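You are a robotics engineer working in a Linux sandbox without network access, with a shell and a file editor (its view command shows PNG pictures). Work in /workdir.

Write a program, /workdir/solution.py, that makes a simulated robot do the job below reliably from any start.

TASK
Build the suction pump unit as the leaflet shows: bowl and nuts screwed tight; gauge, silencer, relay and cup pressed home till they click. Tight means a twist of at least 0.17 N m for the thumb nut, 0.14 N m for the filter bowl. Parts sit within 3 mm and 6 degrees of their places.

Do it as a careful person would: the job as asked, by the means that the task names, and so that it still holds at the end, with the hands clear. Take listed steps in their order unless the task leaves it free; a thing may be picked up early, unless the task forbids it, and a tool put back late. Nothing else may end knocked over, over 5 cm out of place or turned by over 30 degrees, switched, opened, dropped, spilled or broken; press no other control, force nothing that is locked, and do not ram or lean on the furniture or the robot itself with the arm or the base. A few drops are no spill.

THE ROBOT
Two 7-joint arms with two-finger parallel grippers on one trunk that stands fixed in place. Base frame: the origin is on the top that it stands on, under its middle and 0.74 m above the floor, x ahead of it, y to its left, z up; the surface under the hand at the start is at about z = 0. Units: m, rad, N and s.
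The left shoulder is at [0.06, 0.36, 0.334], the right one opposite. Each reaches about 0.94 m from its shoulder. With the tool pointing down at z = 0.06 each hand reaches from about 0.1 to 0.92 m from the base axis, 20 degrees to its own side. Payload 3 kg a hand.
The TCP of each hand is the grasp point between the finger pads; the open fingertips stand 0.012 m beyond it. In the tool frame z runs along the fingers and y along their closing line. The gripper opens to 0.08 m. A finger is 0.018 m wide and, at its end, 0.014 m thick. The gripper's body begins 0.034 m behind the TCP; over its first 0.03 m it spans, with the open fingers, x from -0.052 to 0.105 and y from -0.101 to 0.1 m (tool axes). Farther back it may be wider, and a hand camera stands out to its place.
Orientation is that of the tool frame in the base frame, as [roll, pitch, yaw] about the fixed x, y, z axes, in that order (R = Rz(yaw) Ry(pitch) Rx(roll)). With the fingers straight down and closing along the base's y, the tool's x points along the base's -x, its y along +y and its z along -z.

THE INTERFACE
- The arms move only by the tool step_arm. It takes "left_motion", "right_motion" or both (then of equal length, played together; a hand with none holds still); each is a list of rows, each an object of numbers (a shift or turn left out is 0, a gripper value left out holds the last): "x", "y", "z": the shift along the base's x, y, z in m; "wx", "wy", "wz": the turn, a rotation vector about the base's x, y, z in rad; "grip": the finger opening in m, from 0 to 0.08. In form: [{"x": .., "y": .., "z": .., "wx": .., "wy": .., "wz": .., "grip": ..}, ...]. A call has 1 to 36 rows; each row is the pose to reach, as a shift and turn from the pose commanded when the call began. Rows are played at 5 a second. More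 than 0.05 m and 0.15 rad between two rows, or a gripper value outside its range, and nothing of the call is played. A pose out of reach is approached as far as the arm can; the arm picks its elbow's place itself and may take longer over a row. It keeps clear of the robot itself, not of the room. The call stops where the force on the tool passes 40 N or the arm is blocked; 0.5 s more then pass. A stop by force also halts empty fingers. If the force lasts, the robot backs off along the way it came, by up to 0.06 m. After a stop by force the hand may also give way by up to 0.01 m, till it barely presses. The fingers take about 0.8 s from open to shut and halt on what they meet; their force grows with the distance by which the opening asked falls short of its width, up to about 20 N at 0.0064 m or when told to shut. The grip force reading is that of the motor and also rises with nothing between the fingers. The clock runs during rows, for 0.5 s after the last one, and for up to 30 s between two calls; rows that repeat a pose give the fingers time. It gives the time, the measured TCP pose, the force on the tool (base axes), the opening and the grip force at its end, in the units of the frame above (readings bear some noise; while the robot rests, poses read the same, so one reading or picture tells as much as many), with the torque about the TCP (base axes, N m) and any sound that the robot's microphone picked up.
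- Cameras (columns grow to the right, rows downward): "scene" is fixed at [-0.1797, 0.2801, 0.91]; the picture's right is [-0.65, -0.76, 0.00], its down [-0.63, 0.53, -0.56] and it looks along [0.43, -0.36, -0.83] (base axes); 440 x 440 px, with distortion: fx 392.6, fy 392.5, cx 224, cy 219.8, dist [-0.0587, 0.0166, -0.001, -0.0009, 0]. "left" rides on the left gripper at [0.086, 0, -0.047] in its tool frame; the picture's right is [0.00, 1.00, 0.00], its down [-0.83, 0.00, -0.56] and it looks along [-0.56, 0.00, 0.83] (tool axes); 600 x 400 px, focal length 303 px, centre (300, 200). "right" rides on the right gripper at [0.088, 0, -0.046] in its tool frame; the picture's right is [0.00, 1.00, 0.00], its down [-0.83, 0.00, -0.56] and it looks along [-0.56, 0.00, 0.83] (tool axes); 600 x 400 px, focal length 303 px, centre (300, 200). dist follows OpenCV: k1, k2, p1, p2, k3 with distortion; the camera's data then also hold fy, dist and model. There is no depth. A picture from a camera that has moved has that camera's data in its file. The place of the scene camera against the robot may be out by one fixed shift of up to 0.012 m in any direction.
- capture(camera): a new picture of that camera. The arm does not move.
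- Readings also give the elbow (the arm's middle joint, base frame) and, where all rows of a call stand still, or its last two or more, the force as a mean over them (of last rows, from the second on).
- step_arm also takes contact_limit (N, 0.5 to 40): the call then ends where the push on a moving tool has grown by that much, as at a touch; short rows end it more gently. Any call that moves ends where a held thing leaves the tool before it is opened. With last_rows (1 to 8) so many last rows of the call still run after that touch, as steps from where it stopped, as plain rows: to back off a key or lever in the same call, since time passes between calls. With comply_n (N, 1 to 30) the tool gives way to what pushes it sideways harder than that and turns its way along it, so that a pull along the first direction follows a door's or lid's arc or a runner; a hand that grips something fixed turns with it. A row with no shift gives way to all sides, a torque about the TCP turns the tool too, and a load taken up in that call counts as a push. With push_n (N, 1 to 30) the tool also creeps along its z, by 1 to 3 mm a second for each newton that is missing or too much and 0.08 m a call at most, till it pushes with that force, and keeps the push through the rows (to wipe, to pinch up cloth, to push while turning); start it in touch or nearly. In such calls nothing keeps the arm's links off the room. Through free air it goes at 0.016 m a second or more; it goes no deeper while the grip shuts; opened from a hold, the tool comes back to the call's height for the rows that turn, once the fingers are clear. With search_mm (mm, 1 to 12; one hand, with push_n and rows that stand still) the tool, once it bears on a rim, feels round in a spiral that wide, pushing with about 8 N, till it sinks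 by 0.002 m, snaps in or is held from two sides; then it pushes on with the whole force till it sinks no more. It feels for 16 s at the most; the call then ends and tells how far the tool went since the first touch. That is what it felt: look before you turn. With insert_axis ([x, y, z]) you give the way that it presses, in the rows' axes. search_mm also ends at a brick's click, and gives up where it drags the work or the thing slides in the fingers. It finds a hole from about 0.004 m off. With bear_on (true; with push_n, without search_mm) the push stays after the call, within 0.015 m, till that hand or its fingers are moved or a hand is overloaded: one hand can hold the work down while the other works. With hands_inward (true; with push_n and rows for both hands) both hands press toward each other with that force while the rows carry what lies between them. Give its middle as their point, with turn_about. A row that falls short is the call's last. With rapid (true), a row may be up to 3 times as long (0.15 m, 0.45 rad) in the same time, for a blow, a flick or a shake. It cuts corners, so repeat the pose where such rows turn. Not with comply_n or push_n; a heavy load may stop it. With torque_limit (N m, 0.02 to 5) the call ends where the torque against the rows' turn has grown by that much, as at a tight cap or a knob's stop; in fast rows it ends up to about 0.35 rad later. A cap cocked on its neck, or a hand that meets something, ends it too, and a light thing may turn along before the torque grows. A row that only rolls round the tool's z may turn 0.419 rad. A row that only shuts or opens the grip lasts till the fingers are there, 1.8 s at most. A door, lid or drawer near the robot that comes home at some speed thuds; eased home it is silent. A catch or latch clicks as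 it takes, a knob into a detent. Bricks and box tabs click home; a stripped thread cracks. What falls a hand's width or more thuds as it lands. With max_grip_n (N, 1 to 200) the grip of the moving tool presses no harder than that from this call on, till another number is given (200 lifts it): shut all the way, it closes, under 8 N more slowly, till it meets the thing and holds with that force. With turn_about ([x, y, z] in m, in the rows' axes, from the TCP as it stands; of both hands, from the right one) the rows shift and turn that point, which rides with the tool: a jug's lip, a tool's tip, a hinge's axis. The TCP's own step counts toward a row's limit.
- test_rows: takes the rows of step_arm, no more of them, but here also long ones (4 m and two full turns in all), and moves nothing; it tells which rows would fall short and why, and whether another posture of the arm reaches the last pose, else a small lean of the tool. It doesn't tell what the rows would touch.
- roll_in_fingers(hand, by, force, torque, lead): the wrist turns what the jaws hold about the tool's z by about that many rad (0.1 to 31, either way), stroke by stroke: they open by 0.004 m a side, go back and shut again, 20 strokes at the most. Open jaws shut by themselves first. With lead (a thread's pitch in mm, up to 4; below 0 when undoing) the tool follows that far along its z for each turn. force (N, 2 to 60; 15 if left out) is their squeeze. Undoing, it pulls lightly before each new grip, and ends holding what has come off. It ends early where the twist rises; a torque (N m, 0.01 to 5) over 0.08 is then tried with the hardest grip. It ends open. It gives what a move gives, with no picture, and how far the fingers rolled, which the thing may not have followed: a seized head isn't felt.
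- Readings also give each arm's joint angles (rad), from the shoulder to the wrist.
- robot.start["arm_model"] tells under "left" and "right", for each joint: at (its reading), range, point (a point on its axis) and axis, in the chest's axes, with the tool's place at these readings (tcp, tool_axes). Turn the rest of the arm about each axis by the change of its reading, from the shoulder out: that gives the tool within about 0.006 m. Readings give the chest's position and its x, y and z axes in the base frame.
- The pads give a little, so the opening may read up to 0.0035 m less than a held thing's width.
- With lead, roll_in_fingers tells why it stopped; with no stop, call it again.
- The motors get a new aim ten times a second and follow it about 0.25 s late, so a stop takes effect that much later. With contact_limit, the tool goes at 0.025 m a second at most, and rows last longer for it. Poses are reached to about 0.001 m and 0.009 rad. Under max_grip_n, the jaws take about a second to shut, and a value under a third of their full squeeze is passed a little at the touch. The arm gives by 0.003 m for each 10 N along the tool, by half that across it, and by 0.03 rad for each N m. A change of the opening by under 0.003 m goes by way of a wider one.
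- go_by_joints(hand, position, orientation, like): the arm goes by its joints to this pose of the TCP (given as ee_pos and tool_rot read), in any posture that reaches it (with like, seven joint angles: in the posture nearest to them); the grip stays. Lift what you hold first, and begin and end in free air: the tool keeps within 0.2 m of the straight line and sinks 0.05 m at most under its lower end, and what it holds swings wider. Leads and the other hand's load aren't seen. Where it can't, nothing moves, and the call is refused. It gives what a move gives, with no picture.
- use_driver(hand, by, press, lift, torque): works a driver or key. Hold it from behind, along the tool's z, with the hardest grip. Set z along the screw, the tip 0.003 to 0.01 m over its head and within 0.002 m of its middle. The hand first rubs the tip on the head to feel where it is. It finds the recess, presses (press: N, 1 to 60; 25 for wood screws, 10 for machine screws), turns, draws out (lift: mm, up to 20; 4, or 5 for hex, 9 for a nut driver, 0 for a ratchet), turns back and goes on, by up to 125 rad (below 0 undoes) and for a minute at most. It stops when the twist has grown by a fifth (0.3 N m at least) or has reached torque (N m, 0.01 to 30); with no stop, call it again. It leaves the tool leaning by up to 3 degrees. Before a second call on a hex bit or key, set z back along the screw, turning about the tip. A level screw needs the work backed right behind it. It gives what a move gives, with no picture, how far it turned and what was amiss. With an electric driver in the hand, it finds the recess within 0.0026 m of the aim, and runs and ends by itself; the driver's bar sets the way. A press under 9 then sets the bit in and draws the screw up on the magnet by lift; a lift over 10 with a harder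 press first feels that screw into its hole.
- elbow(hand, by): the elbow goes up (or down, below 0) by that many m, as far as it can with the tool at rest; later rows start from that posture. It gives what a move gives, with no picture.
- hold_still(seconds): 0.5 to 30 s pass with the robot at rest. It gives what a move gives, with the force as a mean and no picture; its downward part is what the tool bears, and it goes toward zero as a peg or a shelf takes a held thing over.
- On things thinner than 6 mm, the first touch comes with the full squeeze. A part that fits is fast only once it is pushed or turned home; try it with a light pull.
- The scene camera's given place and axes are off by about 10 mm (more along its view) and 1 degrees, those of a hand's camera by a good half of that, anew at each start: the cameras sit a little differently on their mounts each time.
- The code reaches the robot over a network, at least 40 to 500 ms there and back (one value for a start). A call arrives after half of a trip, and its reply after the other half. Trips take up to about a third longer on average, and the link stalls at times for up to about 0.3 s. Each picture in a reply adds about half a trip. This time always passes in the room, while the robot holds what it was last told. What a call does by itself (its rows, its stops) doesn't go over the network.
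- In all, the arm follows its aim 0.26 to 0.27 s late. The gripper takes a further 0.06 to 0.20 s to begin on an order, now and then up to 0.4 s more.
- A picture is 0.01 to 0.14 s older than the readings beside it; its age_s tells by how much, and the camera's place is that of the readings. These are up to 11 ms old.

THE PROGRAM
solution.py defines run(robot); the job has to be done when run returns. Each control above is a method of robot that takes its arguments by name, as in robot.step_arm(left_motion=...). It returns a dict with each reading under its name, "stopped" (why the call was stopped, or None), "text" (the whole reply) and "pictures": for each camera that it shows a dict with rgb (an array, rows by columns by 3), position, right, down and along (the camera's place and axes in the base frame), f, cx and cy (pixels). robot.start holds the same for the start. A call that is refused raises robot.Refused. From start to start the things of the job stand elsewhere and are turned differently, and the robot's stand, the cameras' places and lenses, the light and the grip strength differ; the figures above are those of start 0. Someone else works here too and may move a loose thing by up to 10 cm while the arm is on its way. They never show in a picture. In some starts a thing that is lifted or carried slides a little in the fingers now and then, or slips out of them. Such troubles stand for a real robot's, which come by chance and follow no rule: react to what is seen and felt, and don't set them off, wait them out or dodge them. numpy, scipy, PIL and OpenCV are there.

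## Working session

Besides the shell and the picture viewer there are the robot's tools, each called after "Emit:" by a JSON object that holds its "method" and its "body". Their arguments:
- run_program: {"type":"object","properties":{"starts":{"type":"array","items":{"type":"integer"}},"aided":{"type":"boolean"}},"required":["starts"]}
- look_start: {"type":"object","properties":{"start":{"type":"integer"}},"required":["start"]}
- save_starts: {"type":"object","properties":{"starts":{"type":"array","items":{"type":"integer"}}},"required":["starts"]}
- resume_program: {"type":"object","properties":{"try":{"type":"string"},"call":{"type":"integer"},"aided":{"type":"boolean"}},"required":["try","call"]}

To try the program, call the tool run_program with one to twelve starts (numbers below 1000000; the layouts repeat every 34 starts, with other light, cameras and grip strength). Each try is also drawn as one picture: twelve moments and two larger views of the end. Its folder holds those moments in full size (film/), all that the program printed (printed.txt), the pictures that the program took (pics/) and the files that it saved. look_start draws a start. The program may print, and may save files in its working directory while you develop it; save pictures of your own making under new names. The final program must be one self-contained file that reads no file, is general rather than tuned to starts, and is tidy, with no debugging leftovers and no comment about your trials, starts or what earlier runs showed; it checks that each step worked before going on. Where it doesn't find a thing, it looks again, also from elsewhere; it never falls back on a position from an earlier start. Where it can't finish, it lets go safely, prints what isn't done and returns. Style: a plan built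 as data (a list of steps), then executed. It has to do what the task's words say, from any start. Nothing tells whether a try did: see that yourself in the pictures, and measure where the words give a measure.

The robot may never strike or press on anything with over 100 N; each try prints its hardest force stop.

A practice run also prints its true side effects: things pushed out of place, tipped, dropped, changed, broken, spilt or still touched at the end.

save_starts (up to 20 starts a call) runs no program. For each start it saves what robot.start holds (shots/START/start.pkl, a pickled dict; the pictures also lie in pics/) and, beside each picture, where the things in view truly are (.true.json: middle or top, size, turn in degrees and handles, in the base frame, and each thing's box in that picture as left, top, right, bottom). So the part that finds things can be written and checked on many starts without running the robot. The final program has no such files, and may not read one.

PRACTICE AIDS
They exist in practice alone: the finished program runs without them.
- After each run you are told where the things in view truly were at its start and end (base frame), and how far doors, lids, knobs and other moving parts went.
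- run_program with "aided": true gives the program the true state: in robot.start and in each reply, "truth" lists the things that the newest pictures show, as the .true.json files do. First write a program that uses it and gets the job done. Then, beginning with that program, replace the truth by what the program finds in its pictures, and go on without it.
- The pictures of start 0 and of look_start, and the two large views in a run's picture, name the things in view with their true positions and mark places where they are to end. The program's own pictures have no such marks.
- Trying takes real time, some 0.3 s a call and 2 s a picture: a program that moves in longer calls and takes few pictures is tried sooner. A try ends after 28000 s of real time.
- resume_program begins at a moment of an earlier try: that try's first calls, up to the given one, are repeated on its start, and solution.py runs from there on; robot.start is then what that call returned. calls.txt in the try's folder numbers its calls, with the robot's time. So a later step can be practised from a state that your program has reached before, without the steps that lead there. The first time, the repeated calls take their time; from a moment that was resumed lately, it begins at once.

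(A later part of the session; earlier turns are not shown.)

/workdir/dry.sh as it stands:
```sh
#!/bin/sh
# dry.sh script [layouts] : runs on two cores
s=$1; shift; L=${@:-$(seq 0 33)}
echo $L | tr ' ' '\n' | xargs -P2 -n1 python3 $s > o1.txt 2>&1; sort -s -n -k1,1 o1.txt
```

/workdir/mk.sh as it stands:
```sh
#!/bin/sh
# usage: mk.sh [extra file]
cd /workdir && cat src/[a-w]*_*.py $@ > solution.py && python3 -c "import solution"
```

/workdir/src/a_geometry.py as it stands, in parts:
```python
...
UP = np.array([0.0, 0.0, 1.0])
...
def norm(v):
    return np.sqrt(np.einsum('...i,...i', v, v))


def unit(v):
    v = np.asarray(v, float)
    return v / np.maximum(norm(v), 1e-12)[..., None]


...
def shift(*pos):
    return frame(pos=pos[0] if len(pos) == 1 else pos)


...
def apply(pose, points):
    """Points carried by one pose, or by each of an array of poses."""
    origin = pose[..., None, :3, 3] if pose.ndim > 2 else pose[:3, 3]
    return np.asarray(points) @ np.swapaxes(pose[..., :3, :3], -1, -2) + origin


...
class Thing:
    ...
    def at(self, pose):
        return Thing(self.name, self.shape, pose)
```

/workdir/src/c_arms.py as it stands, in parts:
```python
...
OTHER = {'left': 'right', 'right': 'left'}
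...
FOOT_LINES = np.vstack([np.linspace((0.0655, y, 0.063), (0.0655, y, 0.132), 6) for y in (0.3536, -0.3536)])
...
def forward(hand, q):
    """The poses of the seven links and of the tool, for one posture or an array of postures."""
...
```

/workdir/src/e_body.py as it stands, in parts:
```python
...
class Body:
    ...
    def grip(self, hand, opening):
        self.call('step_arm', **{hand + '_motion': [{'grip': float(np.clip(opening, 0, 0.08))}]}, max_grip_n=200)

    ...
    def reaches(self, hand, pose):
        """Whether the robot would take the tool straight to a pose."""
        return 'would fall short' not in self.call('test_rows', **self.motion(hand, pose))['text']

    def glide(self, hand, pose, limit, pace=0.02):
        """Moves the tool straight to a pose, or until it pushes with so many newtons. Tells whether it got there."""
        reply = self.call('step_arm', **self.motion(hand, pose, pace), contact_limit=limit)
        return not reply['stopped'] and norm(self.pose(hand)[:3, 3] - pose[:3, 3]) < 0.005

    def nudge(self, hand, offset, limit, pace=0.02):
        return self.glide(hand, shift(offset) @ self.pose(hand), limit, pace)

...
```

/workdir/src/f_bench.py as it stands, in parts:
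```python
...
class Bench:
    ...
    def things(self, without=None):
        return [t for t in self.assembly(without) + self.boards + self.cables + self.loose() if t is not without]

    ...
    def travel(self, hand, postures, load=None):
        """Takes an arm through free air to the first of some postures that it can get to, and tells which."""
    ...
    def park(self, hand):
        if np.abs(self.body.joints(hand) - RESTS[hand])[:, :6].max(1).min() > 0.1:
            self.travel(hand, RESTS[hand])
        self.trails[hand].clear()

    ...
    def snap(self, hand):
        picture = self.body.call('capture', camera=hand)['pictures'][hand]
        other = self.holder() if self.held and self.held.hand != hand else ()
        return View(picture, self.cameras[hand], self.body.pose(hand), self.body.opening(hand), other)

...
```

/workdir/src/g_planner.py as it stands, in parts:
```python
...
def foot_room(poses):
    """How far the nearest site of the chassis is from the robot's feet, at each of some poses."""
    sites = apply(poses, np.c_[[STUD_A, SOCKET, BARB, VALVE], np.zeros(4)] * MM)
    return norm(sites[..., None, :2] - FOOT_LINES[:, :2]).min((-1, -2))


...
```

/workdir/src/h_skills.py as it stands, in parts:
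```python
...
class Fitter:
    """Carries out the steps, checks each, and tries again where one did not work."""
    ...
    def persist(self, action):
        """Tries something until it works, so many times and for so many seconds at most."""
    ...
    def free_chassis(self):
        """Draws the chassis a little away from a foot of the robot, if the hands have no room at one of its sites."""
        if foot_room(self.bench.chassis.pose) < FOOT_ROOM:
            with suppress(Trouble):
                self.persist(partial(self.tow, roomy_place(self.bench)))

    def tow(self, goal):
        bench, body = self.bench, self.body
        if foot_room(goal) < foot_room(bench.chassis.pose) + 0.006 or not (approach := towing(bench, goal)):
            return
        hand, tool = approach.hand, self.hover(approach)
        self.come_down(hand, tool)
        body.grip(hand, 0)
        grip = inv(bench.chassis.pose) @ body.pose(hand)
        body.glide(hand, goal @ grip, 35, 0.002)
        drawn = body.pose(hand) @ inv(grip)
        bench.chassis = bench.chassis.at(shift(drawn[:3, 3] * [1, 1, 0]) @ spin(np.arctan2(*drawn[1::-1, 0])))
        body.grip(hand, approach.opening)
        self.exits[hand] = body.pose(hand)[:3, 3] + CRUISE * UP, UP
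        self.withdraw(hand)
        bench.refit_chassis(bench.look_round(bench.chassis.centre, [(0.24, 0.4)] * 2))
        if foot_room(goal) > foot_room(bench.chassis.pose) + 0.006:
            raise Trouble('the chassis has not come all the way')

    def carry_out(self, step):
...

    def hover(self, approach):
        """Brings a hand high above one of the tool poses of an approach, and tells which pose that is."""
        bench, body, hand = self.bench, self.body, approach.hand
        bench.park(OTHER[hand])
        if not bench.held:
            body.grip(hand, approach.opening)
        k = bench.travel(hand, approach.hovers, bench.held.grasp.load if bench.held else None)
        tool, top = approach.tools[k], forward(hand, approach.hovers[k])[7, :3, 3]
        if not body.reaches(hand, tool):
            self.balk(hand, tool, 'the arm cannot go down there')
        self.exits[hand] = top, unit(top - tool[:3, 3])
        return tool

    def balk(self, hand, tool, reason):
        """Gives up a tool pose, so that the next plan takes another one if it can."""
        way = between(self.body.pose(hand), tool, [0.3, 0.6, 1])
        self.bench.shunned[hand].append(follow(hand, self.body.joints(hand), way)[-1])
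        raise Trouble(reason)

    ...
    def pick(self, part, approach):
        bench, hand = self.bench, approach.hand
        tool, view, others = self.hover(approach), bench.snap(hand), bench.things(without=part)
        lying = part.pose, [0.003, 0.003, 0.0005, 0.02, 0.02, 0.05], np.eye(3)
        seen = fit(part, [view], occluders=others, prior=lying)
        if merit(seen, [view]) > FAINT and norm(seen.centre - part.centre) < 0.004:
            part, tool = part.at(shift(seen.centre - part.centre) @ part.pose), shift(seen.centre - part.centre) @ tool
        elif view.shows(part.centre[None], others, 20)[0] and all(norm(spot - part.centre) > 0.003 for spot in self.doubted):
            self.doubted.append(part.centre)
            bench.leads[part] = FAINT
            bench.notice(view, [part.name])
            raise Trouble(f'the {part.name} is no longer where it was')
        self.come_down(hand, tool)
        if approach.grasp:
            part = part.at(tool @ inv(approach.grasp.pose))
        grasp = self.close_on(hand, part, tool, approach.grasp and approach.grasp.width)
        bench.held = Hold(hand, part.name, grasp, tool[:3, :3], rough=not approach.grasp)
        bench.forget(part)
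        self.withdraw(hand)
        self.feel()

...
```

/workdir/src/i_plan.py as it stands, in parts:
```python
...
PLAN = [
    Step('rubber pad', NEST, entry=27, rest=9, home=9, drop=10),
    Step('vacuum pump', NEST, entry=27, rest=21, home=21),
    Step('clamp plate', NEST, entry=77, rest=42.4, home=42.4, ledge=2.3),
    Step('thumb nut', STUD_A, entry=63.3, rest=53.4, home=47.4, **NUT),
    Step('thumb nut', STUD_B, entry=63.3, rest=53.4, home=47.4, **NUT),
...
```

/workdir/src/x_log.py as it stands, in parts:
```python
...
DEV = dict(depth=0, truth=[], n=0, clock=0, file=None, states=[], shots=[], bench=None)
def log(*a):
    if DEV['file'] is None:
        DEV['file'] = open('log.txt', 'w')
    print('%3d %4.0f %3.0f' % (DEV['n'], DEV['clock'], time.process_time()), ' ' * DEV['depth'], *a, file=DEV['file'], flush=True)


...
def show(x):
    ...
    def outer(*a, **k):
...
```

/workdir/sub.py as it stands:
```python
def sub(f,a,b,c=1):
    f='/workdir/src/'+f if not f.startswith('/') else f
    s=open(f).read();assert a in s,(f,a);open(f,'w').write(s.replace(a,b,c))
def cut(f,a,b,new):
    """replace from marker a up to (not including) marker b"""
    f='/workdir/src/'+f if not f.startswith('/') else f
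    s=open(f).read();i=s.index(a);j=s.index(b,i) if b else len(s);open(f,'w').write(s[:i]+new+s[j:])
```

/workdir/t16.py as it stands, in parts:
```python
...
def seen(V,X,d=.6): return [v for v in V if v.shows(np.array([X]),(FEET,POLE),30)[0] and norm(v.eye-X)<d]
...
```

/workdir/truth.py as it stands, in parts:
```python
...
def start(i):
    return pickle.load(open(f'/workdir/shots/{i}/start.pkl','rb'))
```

```bash
cd /workdir && python3 - <<'EOF'
from sub import *
sub('h_skills.py',"""        body.glide(hand, goal @ grip, 35, 0.002)
""","""        body.nudge(hand, 0.004 * UP, 20)
        for _ in range(3):
            body.glide(hand, shift(0.002 * UP) @ goal @ grip, 26, 0.002)
        body.nudge(hand, -0.003 * UP, 20)
""")
cut('h_skills.py','    def hover(self, approach):','    def balk(','''    def hover(self, approach, leeway=0.0):
        """Brings a hand high above one of the tool poses of an approach, and tells which pose that is."""
        bench, body, hand = self.bench, self.body, approach.hand
        bench.park(OTHER[hand])
        if not bench.held:
            body.grip(hand, approach.opening)
        k = bench.travel(hand, approach.hovers, bench.held.grasp.load if bench.held else None)
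        tool, top = self.reachable(hand, approach.tools[k], leeway), forward(hand, approach.hovers[k])[7, :3, 3]
        self.exits[hand] = top, unit(top - tool[:3, 3])
        return tool

    def reachable(self, hand, tool, leeway):
        """A tool pose that the robot will go straight to: this one, or one farther from its foot by some of the leeway."""
        palm = apply(tool, -0.05 * UP)
        away = unit((palm - FOOT_LINES[norm(FOOT_LINES - palm).argmin()]) * [1, 1, 0])
        for pose in shift(np.outer(np.arange(0, leeway + 0.001, 0.002), away)) @ tool:
            if self.body.reaches(hand, pose):
                return pose
        self.balk(hand, tool, 'the arm cannot go down there')

''')
sub('h_skills.py',"""        bench, hand = self.bench, approach.hand
        tool, view, others = self.hover(approach), bench.snap(hand), bench.things(without=part)""",
"""        bench, hand, leeway = self.bench, approach.hand, 0.0 if approach.grasp else 0.006
        tool, view, others = self.hover(approach, leeway), bench.snap(hand), bench.things(without=part)""")
sub('h_skills.py',"""            part, tool = part.at(shift(seen.centre - part.centre) @ part.pose), shift(seen.centre - part.centre) @ tool
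""","""            moved = shift(seen.centre - part.centre)
            part, tool = part.at(moved @ part.pose), self.reachable(hand, moved @ tool, leeway)
""")
EOF
grep -n "def apply" -A6 src/a_geometry.py
cat > src/x_exp10.py <<'EOF'


def run(robot):
    F = Fitter(robot, [s.part for s in PLAN]); b = F.bench; body = F.body
    C = [t for t in robot.start['truth'] if t['name'] == 'pump chassis'][0]['centre']
    F.persist(b.survey)
    if abs(C[0] - .31) + abs(C[1] + .17) > .004:
        log('room', foot_room(b.chassis.pose), show(b.chassis))
        F.free_chassis()
        log('room', foot_room(b.chassis.pose), show(b.chassis))
        return
    DEV['limit'] = 700
    try:
        F.carry_out(PLAN[5])
    except (Trouble, SystemExit) as e:
        log('FAILED', e)
EOF
./mk.sh src/x_log.py src/x_exp10.py
```

```text
70:def apply(pose, points):
71-    """Points carried by one pose, or by each of an array of poses."""
72-    origin = pose[..., None, :3, 3] if pose.ndim > 2 else pose[:3, 3]
73-    return np.asarray(points) @ np.swapaxes(pose[..., :3, :3], -1, -2) + origin
74-
75-
76-def rotvec(rot):
```

Emit:
{"method": "run_program", "body": {"starts": [400,434,346,380,414], "aided": true}}

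```text
start 400: the program ran to its end; ended at 196 s after 103 calls; force stops 0; side effects: none; picture: runs/034_start400/film.png
truly, at the start (base frame, m): pump chassis middle [0.262, -0.337, 0.041], turned 166.0 degrees; rubber pad middle [0.14, -0.076, 0.006], turned 51.0 degrees; vacuum pump middle [0.356, -0.165, 0.038], turned -102.0 degrees; clamp plate middle [0.43, -0.12, 0.023], turned -90.0 degrees; filter element middle [0.058, -0.493, 0.015], turned -4.0 degrees; valve coil middle [0.47, -0.432, 0.015], turned 76.0 degrees; filter bowl middle [0.253, -0.548, 0.032], turned 123.0 degrees; vacuum gauge middle [0.173, -0.657, 0.021], turned -9.0 degrees; bronze silencer middle [0.458, -0.559, 0.022], turned 60.0 degrees; relay middle [0.461, -0.312, 0.016], turned -71.0 degrees; suction cup middle [0.392, -0.744, 0.014], turned -162.0 degrees; red plug middle [0.41, 0.074, 0.008], turned -90.0 degrees; leaflet middle [0.626, -0.335, 0.154], turned -91.0 degrees; red plug middle [0.41, 0.146, 0.008], turned -90.0 degrees; yellow plug middle [0.41, 0.214, 0.008], turned -90.0 degrees; large parts board middle [0.345, -0.12, 0.01], turned -90.0 degrees
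truly, at the end (base frame, m): pump chassis middle [0.321, -0.336, 0.041], turned -175.0 degrees; rubber pad middle [0.14, -0.076, 0.006], turned 51.0 degrees; vacuum pump middle [0.356, -0.165, 0.038], turned -102.0 degrees; clamp plate middle [0.43, -0.12, 0.023], turned -90.0 degrees; filter element middle [0.058, -0.493, 0.015], turned -4.0 degrees; valve coil middle [0.47, -0.432, 0.015], turned 76.0 degrees; thumb nut middle [0.084, -0.121, 0.007], turned -5.0 degrees; thumb nut middle [0.251, -0.066, 0.015], turned -132.0 degrees; filter bowl middle [0.253, -0.548, 0.032], turned 123.0 degrees; vacuum gauge middle [0.173, -0.657, 0.021], turned -9.0 degrees; bronze silencer middle [0.458, -0.559, 0.022], turned 60.0 degrees; relay middle [0.461, -0.312, 0.016], turned -71.0 degrees; suction cup middle [0.392, -0.744, 0.014], turned -162.0 degrees; leaflet middle [0.626, -0.335, 0.154], turned -91.0 degrees; small parts board middle [0.335, -0.595, 0.014], turned -90.0 degrees; large parts board middle [0.345, -0.12, 0.01], turned -90.0 degrees

start 434: the program ran to its end; ended at 200 s after 101 calls; force stops 0; side effects: none; picture: runs/034_start434/film.png
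truly, at the start (base frame, m): pump chassis middle [0.262, -0.337, 0.041], turned 166.0 degrees; rubber pad middle [0.14, -0.076, 0.006], turned 51.0 degrees; vacuum pump middle [0.356, -0.165, 0.038], turned -102.0 degrees; clamp plate middle [0.43, -0.12, 0.023], turned -90.0 degrees; filter element middle [0.058, -0.493, 0.015], turned -4.0 degrees; valve coil middle [0.47, -0.432, 0.015], turned 76.0 degrees; thumb nut middle [0.084, -0.121, 0.007], turned -5.0 degrees; thumb nut middle [0.459, -0.021, 0.015], turned -109.0 degrees; thumb nut middle [0.251, -0.066, 0.015], turned -132.0 degrees; filter bowl middle [0.253, -0.548, 0.032], turned 123.0 degrees; vacuum gauge middle [0.173, -0.657, 0.021], turned -9.0 degrees; bronze silencer middle [0.458, -0.559, 0.022], turned 60.0 degrees; relay middle [0.461, -0.312, 0.016], turned -71.0 degrees; suction cup middle [0.392, -0.744, 0.014], turned -162.0 degrees; red plug middle [0.41, 0.074, 0.008], turned -90.0 degrees; leaflet middle [0.626, -0.335, 0.154], turned -91.0 degrees
truly, at the end (base frame, m): pump chassis middle [0.32, -0.347, 0.041], turned -178.0 degrees; rubber pad middle [0.14, -0.076, 0.006], turned 51.0 degrees; vacuum pump middle [0.356, -0.165, 0.038], turned -102.0 degrees; clamp plate middle [0.43, -0.12, 0.023], turned -90.0 degrees; filter element middle [0.058, -0.493, 0.015], turned -4.0 degrees; valve coil middle [0.47, -0.432, 0.015], turned 76.0 degrees; thumb nut middle [0.084, -0.121, 0.007], turned -5.0 degrees; thumb nut middle [0.459, -0.021, 0.015], turned -109.0 degrees; thumb nut middle [0.251, -0.066, 0.015], turned -132.0 degrees; filter bowl middle [0.253, -0.548, 0.032], turned 123.0 degrees; vacuum gauge middle [0.173, -0.657, 0.021], turned -9.0 degrees; bronze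 silencer middle [0.458, -0.559, 0.022], turned 60.0 degrees; relay middle [0.461, -0.312, 0.016], turned -71.0 degrees; suction cup middle [0.392, -0.744, 0.014], turned -162.0 degrees; leaflet middle [0.626, -0.335, 0.154], turned -91.0 degrees; small parts board middle [0.335, -0.595, 0.014], turned -90.0 degrees

start 346: the program ran to its end; ended at 382 s after 104 calls; force stops 0; side effects: none; picture: runs/034_start346/film.png
truly, at the start (base frame, m): pump chassis middle [0.31, -0.17, 0.041], turned -90.0 degrees; rubber pad middle [0.157, -0.071, 0.006], turned 14.0 degrees; vacuum pump middle [0.447, -0.151, 0.03], turned 140.0 degrees; clamp plate middle [0.447, 0.075, 0.023], turned -90.0 degrees; filter element middle [0.421, -0.322, 0.015], turned -24.0 degrees; thumb nut middle [0.266, 0.096, 0.015], turned -122.0 degrees; filter bowl middle [0.294, -0.408, 0.032], turned 99.0 degrees; vacuum gauge middle [0.359, -0.34, 0.018], turned -178.0 degrees; bronze silencer middle [0.174, -0.268, 0.022], turned -112.0 degrees; relay middle [0.191, -0.175, 0.016], turned -152.0 degrees; suction cup middle [0.111, -0.216, 0.014], turned 19.0 degrees; leaflet middle [0.631, -0.134, 0.154], turned -88.0 degrees; small parts board middle [0.243, -0.402, 0.014], turned -97.0 degrees; large parts board middle [0.362, 0.075, 0.01], turned -90.0 degrees
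truly, at the end (base frame, m): pump chassis middle [0.31, -0.17, 0.041], turned -90.0 degrees; rubber pad middle [0.157, -0.071, 0.006], turned 14.0 degrees; vacuum pump middle [0.447, -0.151, 0.03], turned 140.0 degrees; clamp plate middle [0.447, 0.075, 0.023], turned -90.0 degrees; filter element middle [0.421, -0.322, 0.015], turned -24.0 degrees; valve coil middle [0.088, -0.484, 0.013], turned -28.0 degrees; thumb nut middle [0.266, 0.096, 0.015], turned -122.0 degrees; filter bowl middle [0.294, -0.408, 0.032], turned 99.0 degrees; vacuum gauge middle [0.359, -0.34, 0.018], turned -178.0 degrees; bronze silencer middle [0.174, -0.268, 0.022], turned -112.0 degrees; relay middle [0.191, -0.175, 0.016], turned -152.0 degrees; suction cup middle [0.111, -0.216, 0.014], turned 19.0 degrees; small parts board middle [0.243, -0.402, 0.014], turned -97.0 degrees

start 380: the program ran to its end; ended at 354 s after 105 calls; force stops 0; side effects: none; picture: runs/034_start380/film.png
truly, at the start (base frame, m): pump chassis middle [0.31, -0.17, 0.041], turned -90.0 degrees; rubber pad middle [0.157, -0.071, 0.006], turned 14.0 degrees; vacuum pump middle [0.447, -0.151, 0.03], turned 140.0 degrees; clamp plate middle [0.447, 0.075, 0.023], turned -90.0 degrees; filter element middle [0.421, -0.322, 0.015], turned -24.0 degrees; thumb nut middle [0.335, 0.241, 0.007], turned -141.0 degrees; thumb nut middle [0.21, 0.228, 0.007], turned 14.0 degrees; thumb nut middle [0.266, 0.096, 0.015], turned -122.0 degrees; filter bowl middle [0.294, -0.408, 0.032], turned 99.0 degrees; vacuum gauge middle [0.358, -0.341, 0.018], turned -178.0 degrees; bronze silencer middle [0.174, -0.268, 0.022], turned -112.0 degrees; relay middle [0.191, -0.175, 0.016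], turned -152.0 degrees; suction cup middle [0.111, -0.216, 0.014], turned 19.0 degrees; leaflet middle [0.631, -0.134, 0.154], turned -88.0 degrees; small parts board middle [0.242, -0.402, 0.014], turned -98.0 degrees; large parts board middle [0.362, 0.075, 0.01], turned -90.0 degrees
truly, at the end (base frame, m): pump chassis middle [0.31, -0.17, 0.041], turned -90.0 degrees; rubber pad middle [0.157, -0.071, 0.006], turned 14.0 degrees; vacuum pump middle [0.447, -0.151, 0.03], turned 140.0 degrees; clamp plate middle [0.447, 0.075, 0.023], turned -90.0 degrees; filter element middle [0.421, -0.322, 0.015], turned -24.0 degrees; valve coil middle [0.087, -0.486, 0.013], turned -27.0 degrees; thumb nut middle [0.21, 0.228, 0.007], turned 14.0 degrees; bronze silencer middle [0.174, -0.268, 0.022], turned -112.0 degrees; relay middle [0.191, -0.175, 0.016], turned -152.0 degrees; suction cup middle [0.111, -0.216, 0.014], turned 19.0 degrees; small parts board middle [0.242, -0.402, 0.014], turned -98.0 degrees

start 414: the program ran to its end; ended at 544 s after 181 calls; force stops 0; side effects: none; picture: runs/034_start414/film.png
truly, at the start (base frame, m): pump chassis middle [0.31, -0.17, 0.041], turned -90.0 degrees; rubber pad middle [0.157, -0.071, 0.006], turned 14.0 degrees; vacuum pump middle [0.447, -0.151, 0.03], turned 140.0 degrees; clamp plate middle [0.447, 0.075, 0.023], turned -90.0 degrees; filter element middle [0.421, -0.322, 0.015], turned -24.0 degrees; thumb nut middle [0.334, 0.241, 0.007], turned -141.0 degrees; thumb nut middle [0.21, 0.228, 0.007], turned 14.0 degrees; thumb nut middle [0.266, 0.096, 0.015], turned -122.0 degrees; filter bowl middle [0.294, -0.408, 0.032], turned 99.0 degrees; vacuum gauge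 middle [0.359, -0.34, 0.018], turned -178.0 degrees; bronze silencer middle [0.174, -0.268, 0.022], turned -112.0 degrees; relay middle [0.191, -0.175, 0.016], turned -152.0 degrees; suction cup middle [0.111, -0.216, 0.014], turned 19.0 degrees; leaflet middle [0.631, -0.134, 0.154], turned -88.0 degrees; large parts board middle [0.362, 0.075, 0.01], turned -90.0 degrees; red plug middle [0.41, 0.274, 0.008], turned -90.0 degrees
truly, at the end (base frame, m): pump chassis middle [0.31, -0.17, 0.041], turned -90.0 degrees; rubber pad middle [0.157, -0.071, 0.006], turned 14.0 degrees; vacuum pump middle [0.447, -0.151, 0.03], turned 140.0 degrees; clamp plate middle [0.447, 0.075, 0.023], turned -90.0 degrees; filter element middle [0.421, -0.322, 0.015], turned -24.0 degrees; valve coil middle [0.09, -0.484, 0.013], turned -31.0 degrees; thumb nut middle [0.21, 0.228, 0.007], turned 14.0 degrees; thumb nut middle [0.266, 0.096, 0.015], turned -122.0 degrees; filter bowl middle [0.294, -0.407, 0.032], turned 99.0 degrees; bronze silencer middle [0.174, -0.268, 0.022], turned -112.0 degrees; relay middle [0.191, -0.175, 0.016], turned -152.0 degrees; suction cup middle [0.111, -0.216, 0.014], turned 19.0 degrees; small parts board middle [0.243, -0.402, 0.014], turned -98.0 degrees
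```

```bash
cd /workdir; for s in 400 434; do sed -n '/ room 0.09/,$p' runs/034_start$s/log.txt | grep -E "room|lim2[06]|refit|!!|grip 0|40 N|thud" | cut -c1-170; echo; done; for s in 346 414; do sed -n '/carry_out valve coil/,$p' runs/034_start$s/log.txt | grep -v -E "TEST| look |study|examine|find |= \(" | cut -c1-190 | head -36; echo; done
```

```text
 61   98  19  room 0.09158159100461075 <chassis [262 -337 41] t0 y166 err[-0.4 0.4 -0.2]>
 67  127  19     . l grip 0.0 > [300.6 -302.7 22.8] F [ 1. -0. -0.] o44.2 g33   
 68  128  19     . l rows1 [0.0 0.0 4.0] lim20 > [300.6 -302.7 22.8] F [ 1. -3. -6.] o44.2 g32   
 69  134  19     . l rows24 [46.0 11.3 2.0] lim26 > [340.8 -291.6 24.4] F [-7. -0.  0.] o45.6 g33   
 70  135  19     . l rows3 [5.8 0.2 0.4] lim26 > [346.8 -291.3 24.8] F [-9.  1.  0.] o46.3 g33   
 71  136  19     . l rows1 [-0.2 -0.1 0.0] lim26 > [347.0 -291.2 24.9] F [-8.  0.  0.] o46.3 g33   
 72  136  19     . l rows1 [0.0 0.0 -3.0] lim20 > [347.1 -291.2 25.0] F [-10.   6.   2.] o46.3 g33   
 75  144  19     . l rows1 [-5.6 0.7 -1.5] lim20 > [346.8 -290.8 129.8] F [-0.  0.  0.] o53.9 g0   
 81  154  21  refit_chassis (view#79, view#81) = 0.02342
 89  174  21     . l grip 0.0 > [345.7 -291.2 21.5] F [1. 3. 0.] o43.6 g33   
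 90  175  21     . l rows1 [0.0 0.0 4.0] lim20 > [345.6 -291.2 21.6] F [ 2. -4. -8.] o43.6 g33   
 91  176  21     . l rows2 [1.9 -0.3 1.9] lim26 > [344.6 -291.1 22.0] F [-4.  6. -9.] o44.7 g33   
 92  177  21     . l rows2 [2.9 -0.4 1.5] lim26 > [347.2 -291.7 22.5] F [ -5.   0. -13.] o44.8 g33   
 93  178  21     . l rows1 [0.3 0.2 1.0] lim26 > [348.0 -291.4 23.1] F [ -5.   1. -12.] o44.4 g33   
 94  178  21     . l rows1 [0.0 0.0 -3.0] lim20 > [348.2 -291.5 23.0] F [-6.  3. -5.] o44.4 g33   
 97  186  21     . l rows1 [-2.9 0.2 -4.2] lim20 > [349.3 -291.8 127.8] F [1. 0. 0.] o54.2 g0   
103  196  21  refit_chassis (view#101, view#103) = 0.006704
103  196  21  room 0.16567101203041049 <chassis [321 -336 41] t0 y-175 err[0.4 -0.2 -0.3]>

 60  104  17  room 0.09163496779994229 <chassis [262 -337 41] t0 y167 err[-0.4 0.3 -0.2]>
 66  131  17     . l grip 0.0 > [301.1 -302.0 22.9] F [ 0. -3. -0.] o43.9 g24   
 67  132  17     . l rows1 [0.0 0.0 4.0] lim20 > [300.9 -301.5 23.2] F [ 1. -6. -8.] o43.9 g23   
 68  138  17     . l rows25 [48.2 -0.4 1.7] lim26 > [343.6 -301.8 25.0] F [-10.   3.  -1.] o45.3 g24   
 69  139  17     . l rows3 [5.5 -0.1 -0.1] lim26 > [348.8 -301.4 25.3] F [-10.   3.  -4.] o45.6 g23   
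 70  140  17     . l rows1 [0.3 -0.5 -0.4] lim26 > [350.5 -301.6 25.6] F [-10.   4.  -2.] o45.6 g23   
 71  141  17     . l rows1 [0.0 0.0 -3.0] lim20 > [350.6 -301.7 25.6] F [-10.   4.  -1.] o45.6 g22   
 79  157  19  refit_chassis (view#77, view#79) = 0.01567
 87  175  19     . l grip 0.0 > [351.4 -301.7 22.3] F [-0. -3.  1.] o44.3 g23   
 88  176  19     . l rows1 [0.0 0.0 4.0] lim20 > [351.3 -301.5 22.4] F [ 2. -6. -6.] o44.3 g22   
 89  177  19     . l rows2 [-1.9 -1.0 1.9] lim26 > [349.5 -299.5 23.0] F [-1.  5. -9.] o44.5 g23   
 90  178  19     . l rows2 [-0.1 -3.0 1.3] lim26 > [348.4 -301.5 22.9] F [-1.  6. -9.] o44.8 g23   
 91  179  19     . l rows2 [1.0 -1.0 1.4] lim26 > [348.6 -303.3 23.4] F [ -0.   5. -13.] o44.8 g23   
 92  180  19     . l rows1 [0.0 0.0 -3.0] lim20 > [348.9 -303.8 23.6] F [-4.  8. -7.] o44.8 g23   
 95  188  19     . l rows1 [-2.3 2.4 -5.1] lim20 > [348.0 -303.8 128.4] F [-0.  0. -1.] o53.2 g0   
101  200  19  refit_chassis (view#99, view#101) = 0.007499
101  200  19  room 0.1628907057626331 <chassis [320 -347 41] t0 y-178 err[-0.2 0.1 -0.2]>

 52  106  17  carry_out valve coil
 57  124  19   = <valve coil [99 -481 14] t90 y133 err[0.4 0.5 0.9]>
 57  124  24   best None = None
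 57  124  24   make_room <valve coil [99 -481 14] t90 y133 err[0.4 0.5 0.9]> [268.2 -261.9 36.6]
 57  124  47    snatching  = r:None t57 c12.7
 57  124  47    pick <valve coil [99 -481 14] t90 y133 err[0.4 0.5 0.9]> r:None t57 c12.7
 61  165  48        . r grip 48.0 > [422.3 -360.2 590.9] F [-1. -0. -0.] o47.8 g0   
 63  170  48        . r rows3 [-34.4 -35.8 0.4] lim8 > [170.7 -467.0 133.6] F [0. 0. 0.] o47.8 g0   
 68  176  48        . r rows5 [-42.0 -7.9 -83.9] lim6 > [128.7 -474.4 49.4] F [-0. -0. -0.] o47.8 g0   
 69  179  48        . r rows9 [-11.2 -2.7 -21.9] lim4 > [116.9 -477.0 26.7] F [-0.  0.  0.] o47.8 g0   
 70  181  48        . r grip 0.0 > [117.0 -477.0 26.7] F [-0. -1.  0.] o0.1 g18   
 71  182  48        . r grip 47.8 > [117.0 -477.0 26.7] F [-0.  0.  0.] o47.0 g0   
 71  182  48     !! close_on right <valve coil [100 -482 14] t90 y133 err[1.2 0.3 0.9]> [117.5 -477.1 27.5] None the fingers missed the valve coil
 71  182  48    .. pick  the fingers missed the valve coil
 71  182  48   .. make_room  the fingers missed the valve coil
 72  188  48      . r rows6 [53.1 10.4 105.5] lim10 > [170.7 -466.7 132.9] F [-0.  2.  0.] o47.0 g0   
 73  191  48        . r rows3 [34.8 35.6 -0.1] lim8 > [205.1 -431.7 132.3] F [0. 1. 0.] o47.0 g0   
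 80  204  49   = <valve coil [89 -483 14] t90 y152 err[1.5 1.0 1.0]>
 80  204  53   best None = None
 80  204  53   make_room <valve coil [89 -483 14] t90 y152 err[1.5 1.0 1.0]> [268.2 -261.9 36.6]
 80  204  76    snatching  = None
 80  204  76   !! make_room  the hands have no room at the valve coil
 84  235  77   = <valve coil [90 -483 14] t90 y-28 err[1.8 0.8 1.0]>
 84  235  81   best None = None
 84  235  81   make_room <valve coil [90 -483 14] t90 y-28 err[1.8 0.8 1.0]> [268.2 -261.9 36.6]
 84  235 106    snatching  = None
 84  235 106   !! make_room  the hands have no room at the valve coil
 88  268 107   = <valve coil [89 -483 14] t90 y-28 err[1.4 0.8 1.0]>
 88  268 112   best None = None
 88  268 112   make_room <valve coil [89 -483 14] t90 y-28 err[1.4 0.8 1.0]> [268.2 -261.9 36.6]
 88  268 137    snatching  = None
 88  268 137   !! make_room  the hands have no room at the valve coil
 92  301 138   = <valve coil [90 -483 14] t90 y-28 err[1.5 0.8 0.9]>
 92  301 142   best None = None
 92  301 142   make_room <valve coil [90 -483 14] t90 y-28 err[1.5 0.8 0.9]> [268.2 -261.9 36.6]
 92  301 160    snatching  = None

 54   98  16  carry_out valve coil
 60  118  17   = <valve coil [101 -482 14] t90 y-47 err[1.8 0.2 1.0]>
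 60  118  22   best None = None
 60  118  22   make_room <valve coil [101 -482 14] t90 y-47 err[1.8 0.2 1.0]> [267.9 -261.9 36.6]
 60  118  46    snatching  = r:None t57 c12.6
 60  118  46    pick <valve coil [101 -482 14] t90 y-47 err[1.8 0.2 1.0]> r:None t57 c12.6
 64  156  46        . r grip 48.0 > [422.4 -360.1 590.8] F [-1.  1. -0.] o48.0 g0   
 66  161  46        . r rows3 [-34.7 -35.6 -0.0] lim8 > [171.0 -462.8 131.5] F [ 0. -0. -0.] o48.0 g0   
 71  166  46        . r rows5 [-43.0 -11.4 -82.6] lim6 > [129.3 -475.7 48.2] F [-1. -1. -0.] o48.0 g0   
 72  169  46        . r rows9 [-12.5 -1.2 -21.5] lim4 > [120.1 -476.4 32.9] F [0. 0. 1.] o48.0 g0  ["right hand out of reach, approached as far as the arm can: row 8 (row 8: the arm would me
 72  169  46    !! pick  the hand met something on its way down
 72  169  46   .. make_room  the hand met something on its way down
 73  170  46      . r rows6 [50.2 12.2 99.3] lim10 > [122.9 -475.7 38.7] F [-1. -0. -0.] o48.0 g0  ["right hand out of reach, approached as far as the arm can: row 1 (row 1: the arm would me
 74  175  46      . r rows6 [47.4 11.5 93.5] lim20 > [170.0 -464.0 131.9] F [-0. -0. -0.] o48.0 g0   
 75  178  46        . r rows3 [35.5 35.0 0.1] lim8 > [205.2 -428.2 131.6] F [-1.  0.  1.] o48.0 g0   
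 82  189  47   = <valve coil [101 -481 14] t90 y-47 err[1.9 0.6 0.9]>
 82  189  52   best None = None
 82  189  52   make_room <valve coil [101 -481 14] t90 y-47 err[1.9 0.6 0.9]> [267.9 -261.9 36.6]
 82  189  85    snatching  = r:None t56 c16.5
 82  189  85    pick <valve coil [101 -481 14] t90 y-47 err[1.9 0.6 0.9]> r:None t56 c16.5
 86  228  85        . r grip 48.0 > [422.5 -360.0 591.0] F [-1.  0. -0.] o48.0 g0   
 88  233  85        . r rows3 [-34.8 -35.2 0.1] lim8 > [171.1 -464.0 132.2] F [ 0. -0. -1.] o48.0 g0   
 93  239  85        . r rows5 [-43.1 -10.7 -83.0] lim6 > [128.8 -475.8 49.5] F [-0.  1.  0.] o48.0 g0   
 94  241  85        . r rows9 [-12.0 -1.4 -22.5] lim4 > [118.6 -476.6 31.7] F [ 0.  0. -0.] o48.0 g0  ["right hand out of reach, approached as far as the arm can: row 8 (row 8: the arm would
 94  241  85    !! pick  the hand met something on its way down
 94  241  85   .. make_room  the hand met something on its way down
 95  242  85      . r rows6 [51.2 11.6 101.0] lim10 > [122.4 -475.4 38.8] F [ 0. -0.  0.] o48.0 g0  ["right hand out of reach, approached as far as the arm can: row 1 (row 1: the arm would m
 96  247  85      . r rows6 [47.4 10.4 93.9] lim20 > [169.8 -466.3 131.8] F [-0. -1. -0.] o48.0 g0   
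 97  250  86        . r rows3 [34.8 35.7 -0.1] lim8 > [204.1 -428.9 131.0] F [-0. -0.  1.] o48.0 g0   
104  262  86   = <valve coil [101 -481 14] t90 y-47 err[2.3 0.9 1.0]>
104  262  91   best None = None
104  262  91   make_room <valve coil [101 -481 14] t90 y-47 err[2.3 0.9 1.0]> [267.9 -261.9 36.6]
104  262 129    snatching  = r:None t56 c20.8
104  262 129    pick <valve coil [101 -481 14] t90 y-47 err[2.3 0.9 1.0]> r:None t56 c20.8
108  300 129        . r grip 48.0 > [422.4 -360.2 590.7] F [-0. -1.  0.] o48.0 g0   
112  310 129        . r rows3 [-34.5 -35.4 -0.2] lim8 > [173.2 -466.7 132.2] F [-0.  0. -0.] o48.0 g0   
```

```bash
cd /workdir && rm -rf src_old7 && cp -r src src_old7 && ./mk.sh src/x_log.py && time ./dry.sh fake.py 0 14 && cut -c1-200 o1.txt | tail -12
```

```text
0 cpu75 sim1816 calls589 routes167/6(6s) room0 room9
14 cpu105 sim1800 calls588 routes153/0(4s) room11 room12
0 cpu75 sim1816 calls589 routes167/6(6s) room0 room9
14 cpu105 sim1800 calls588 routes153/0(4s) room11 room12
real	1m45.984s
user	2m48.523s
sys	0m0.681s
```

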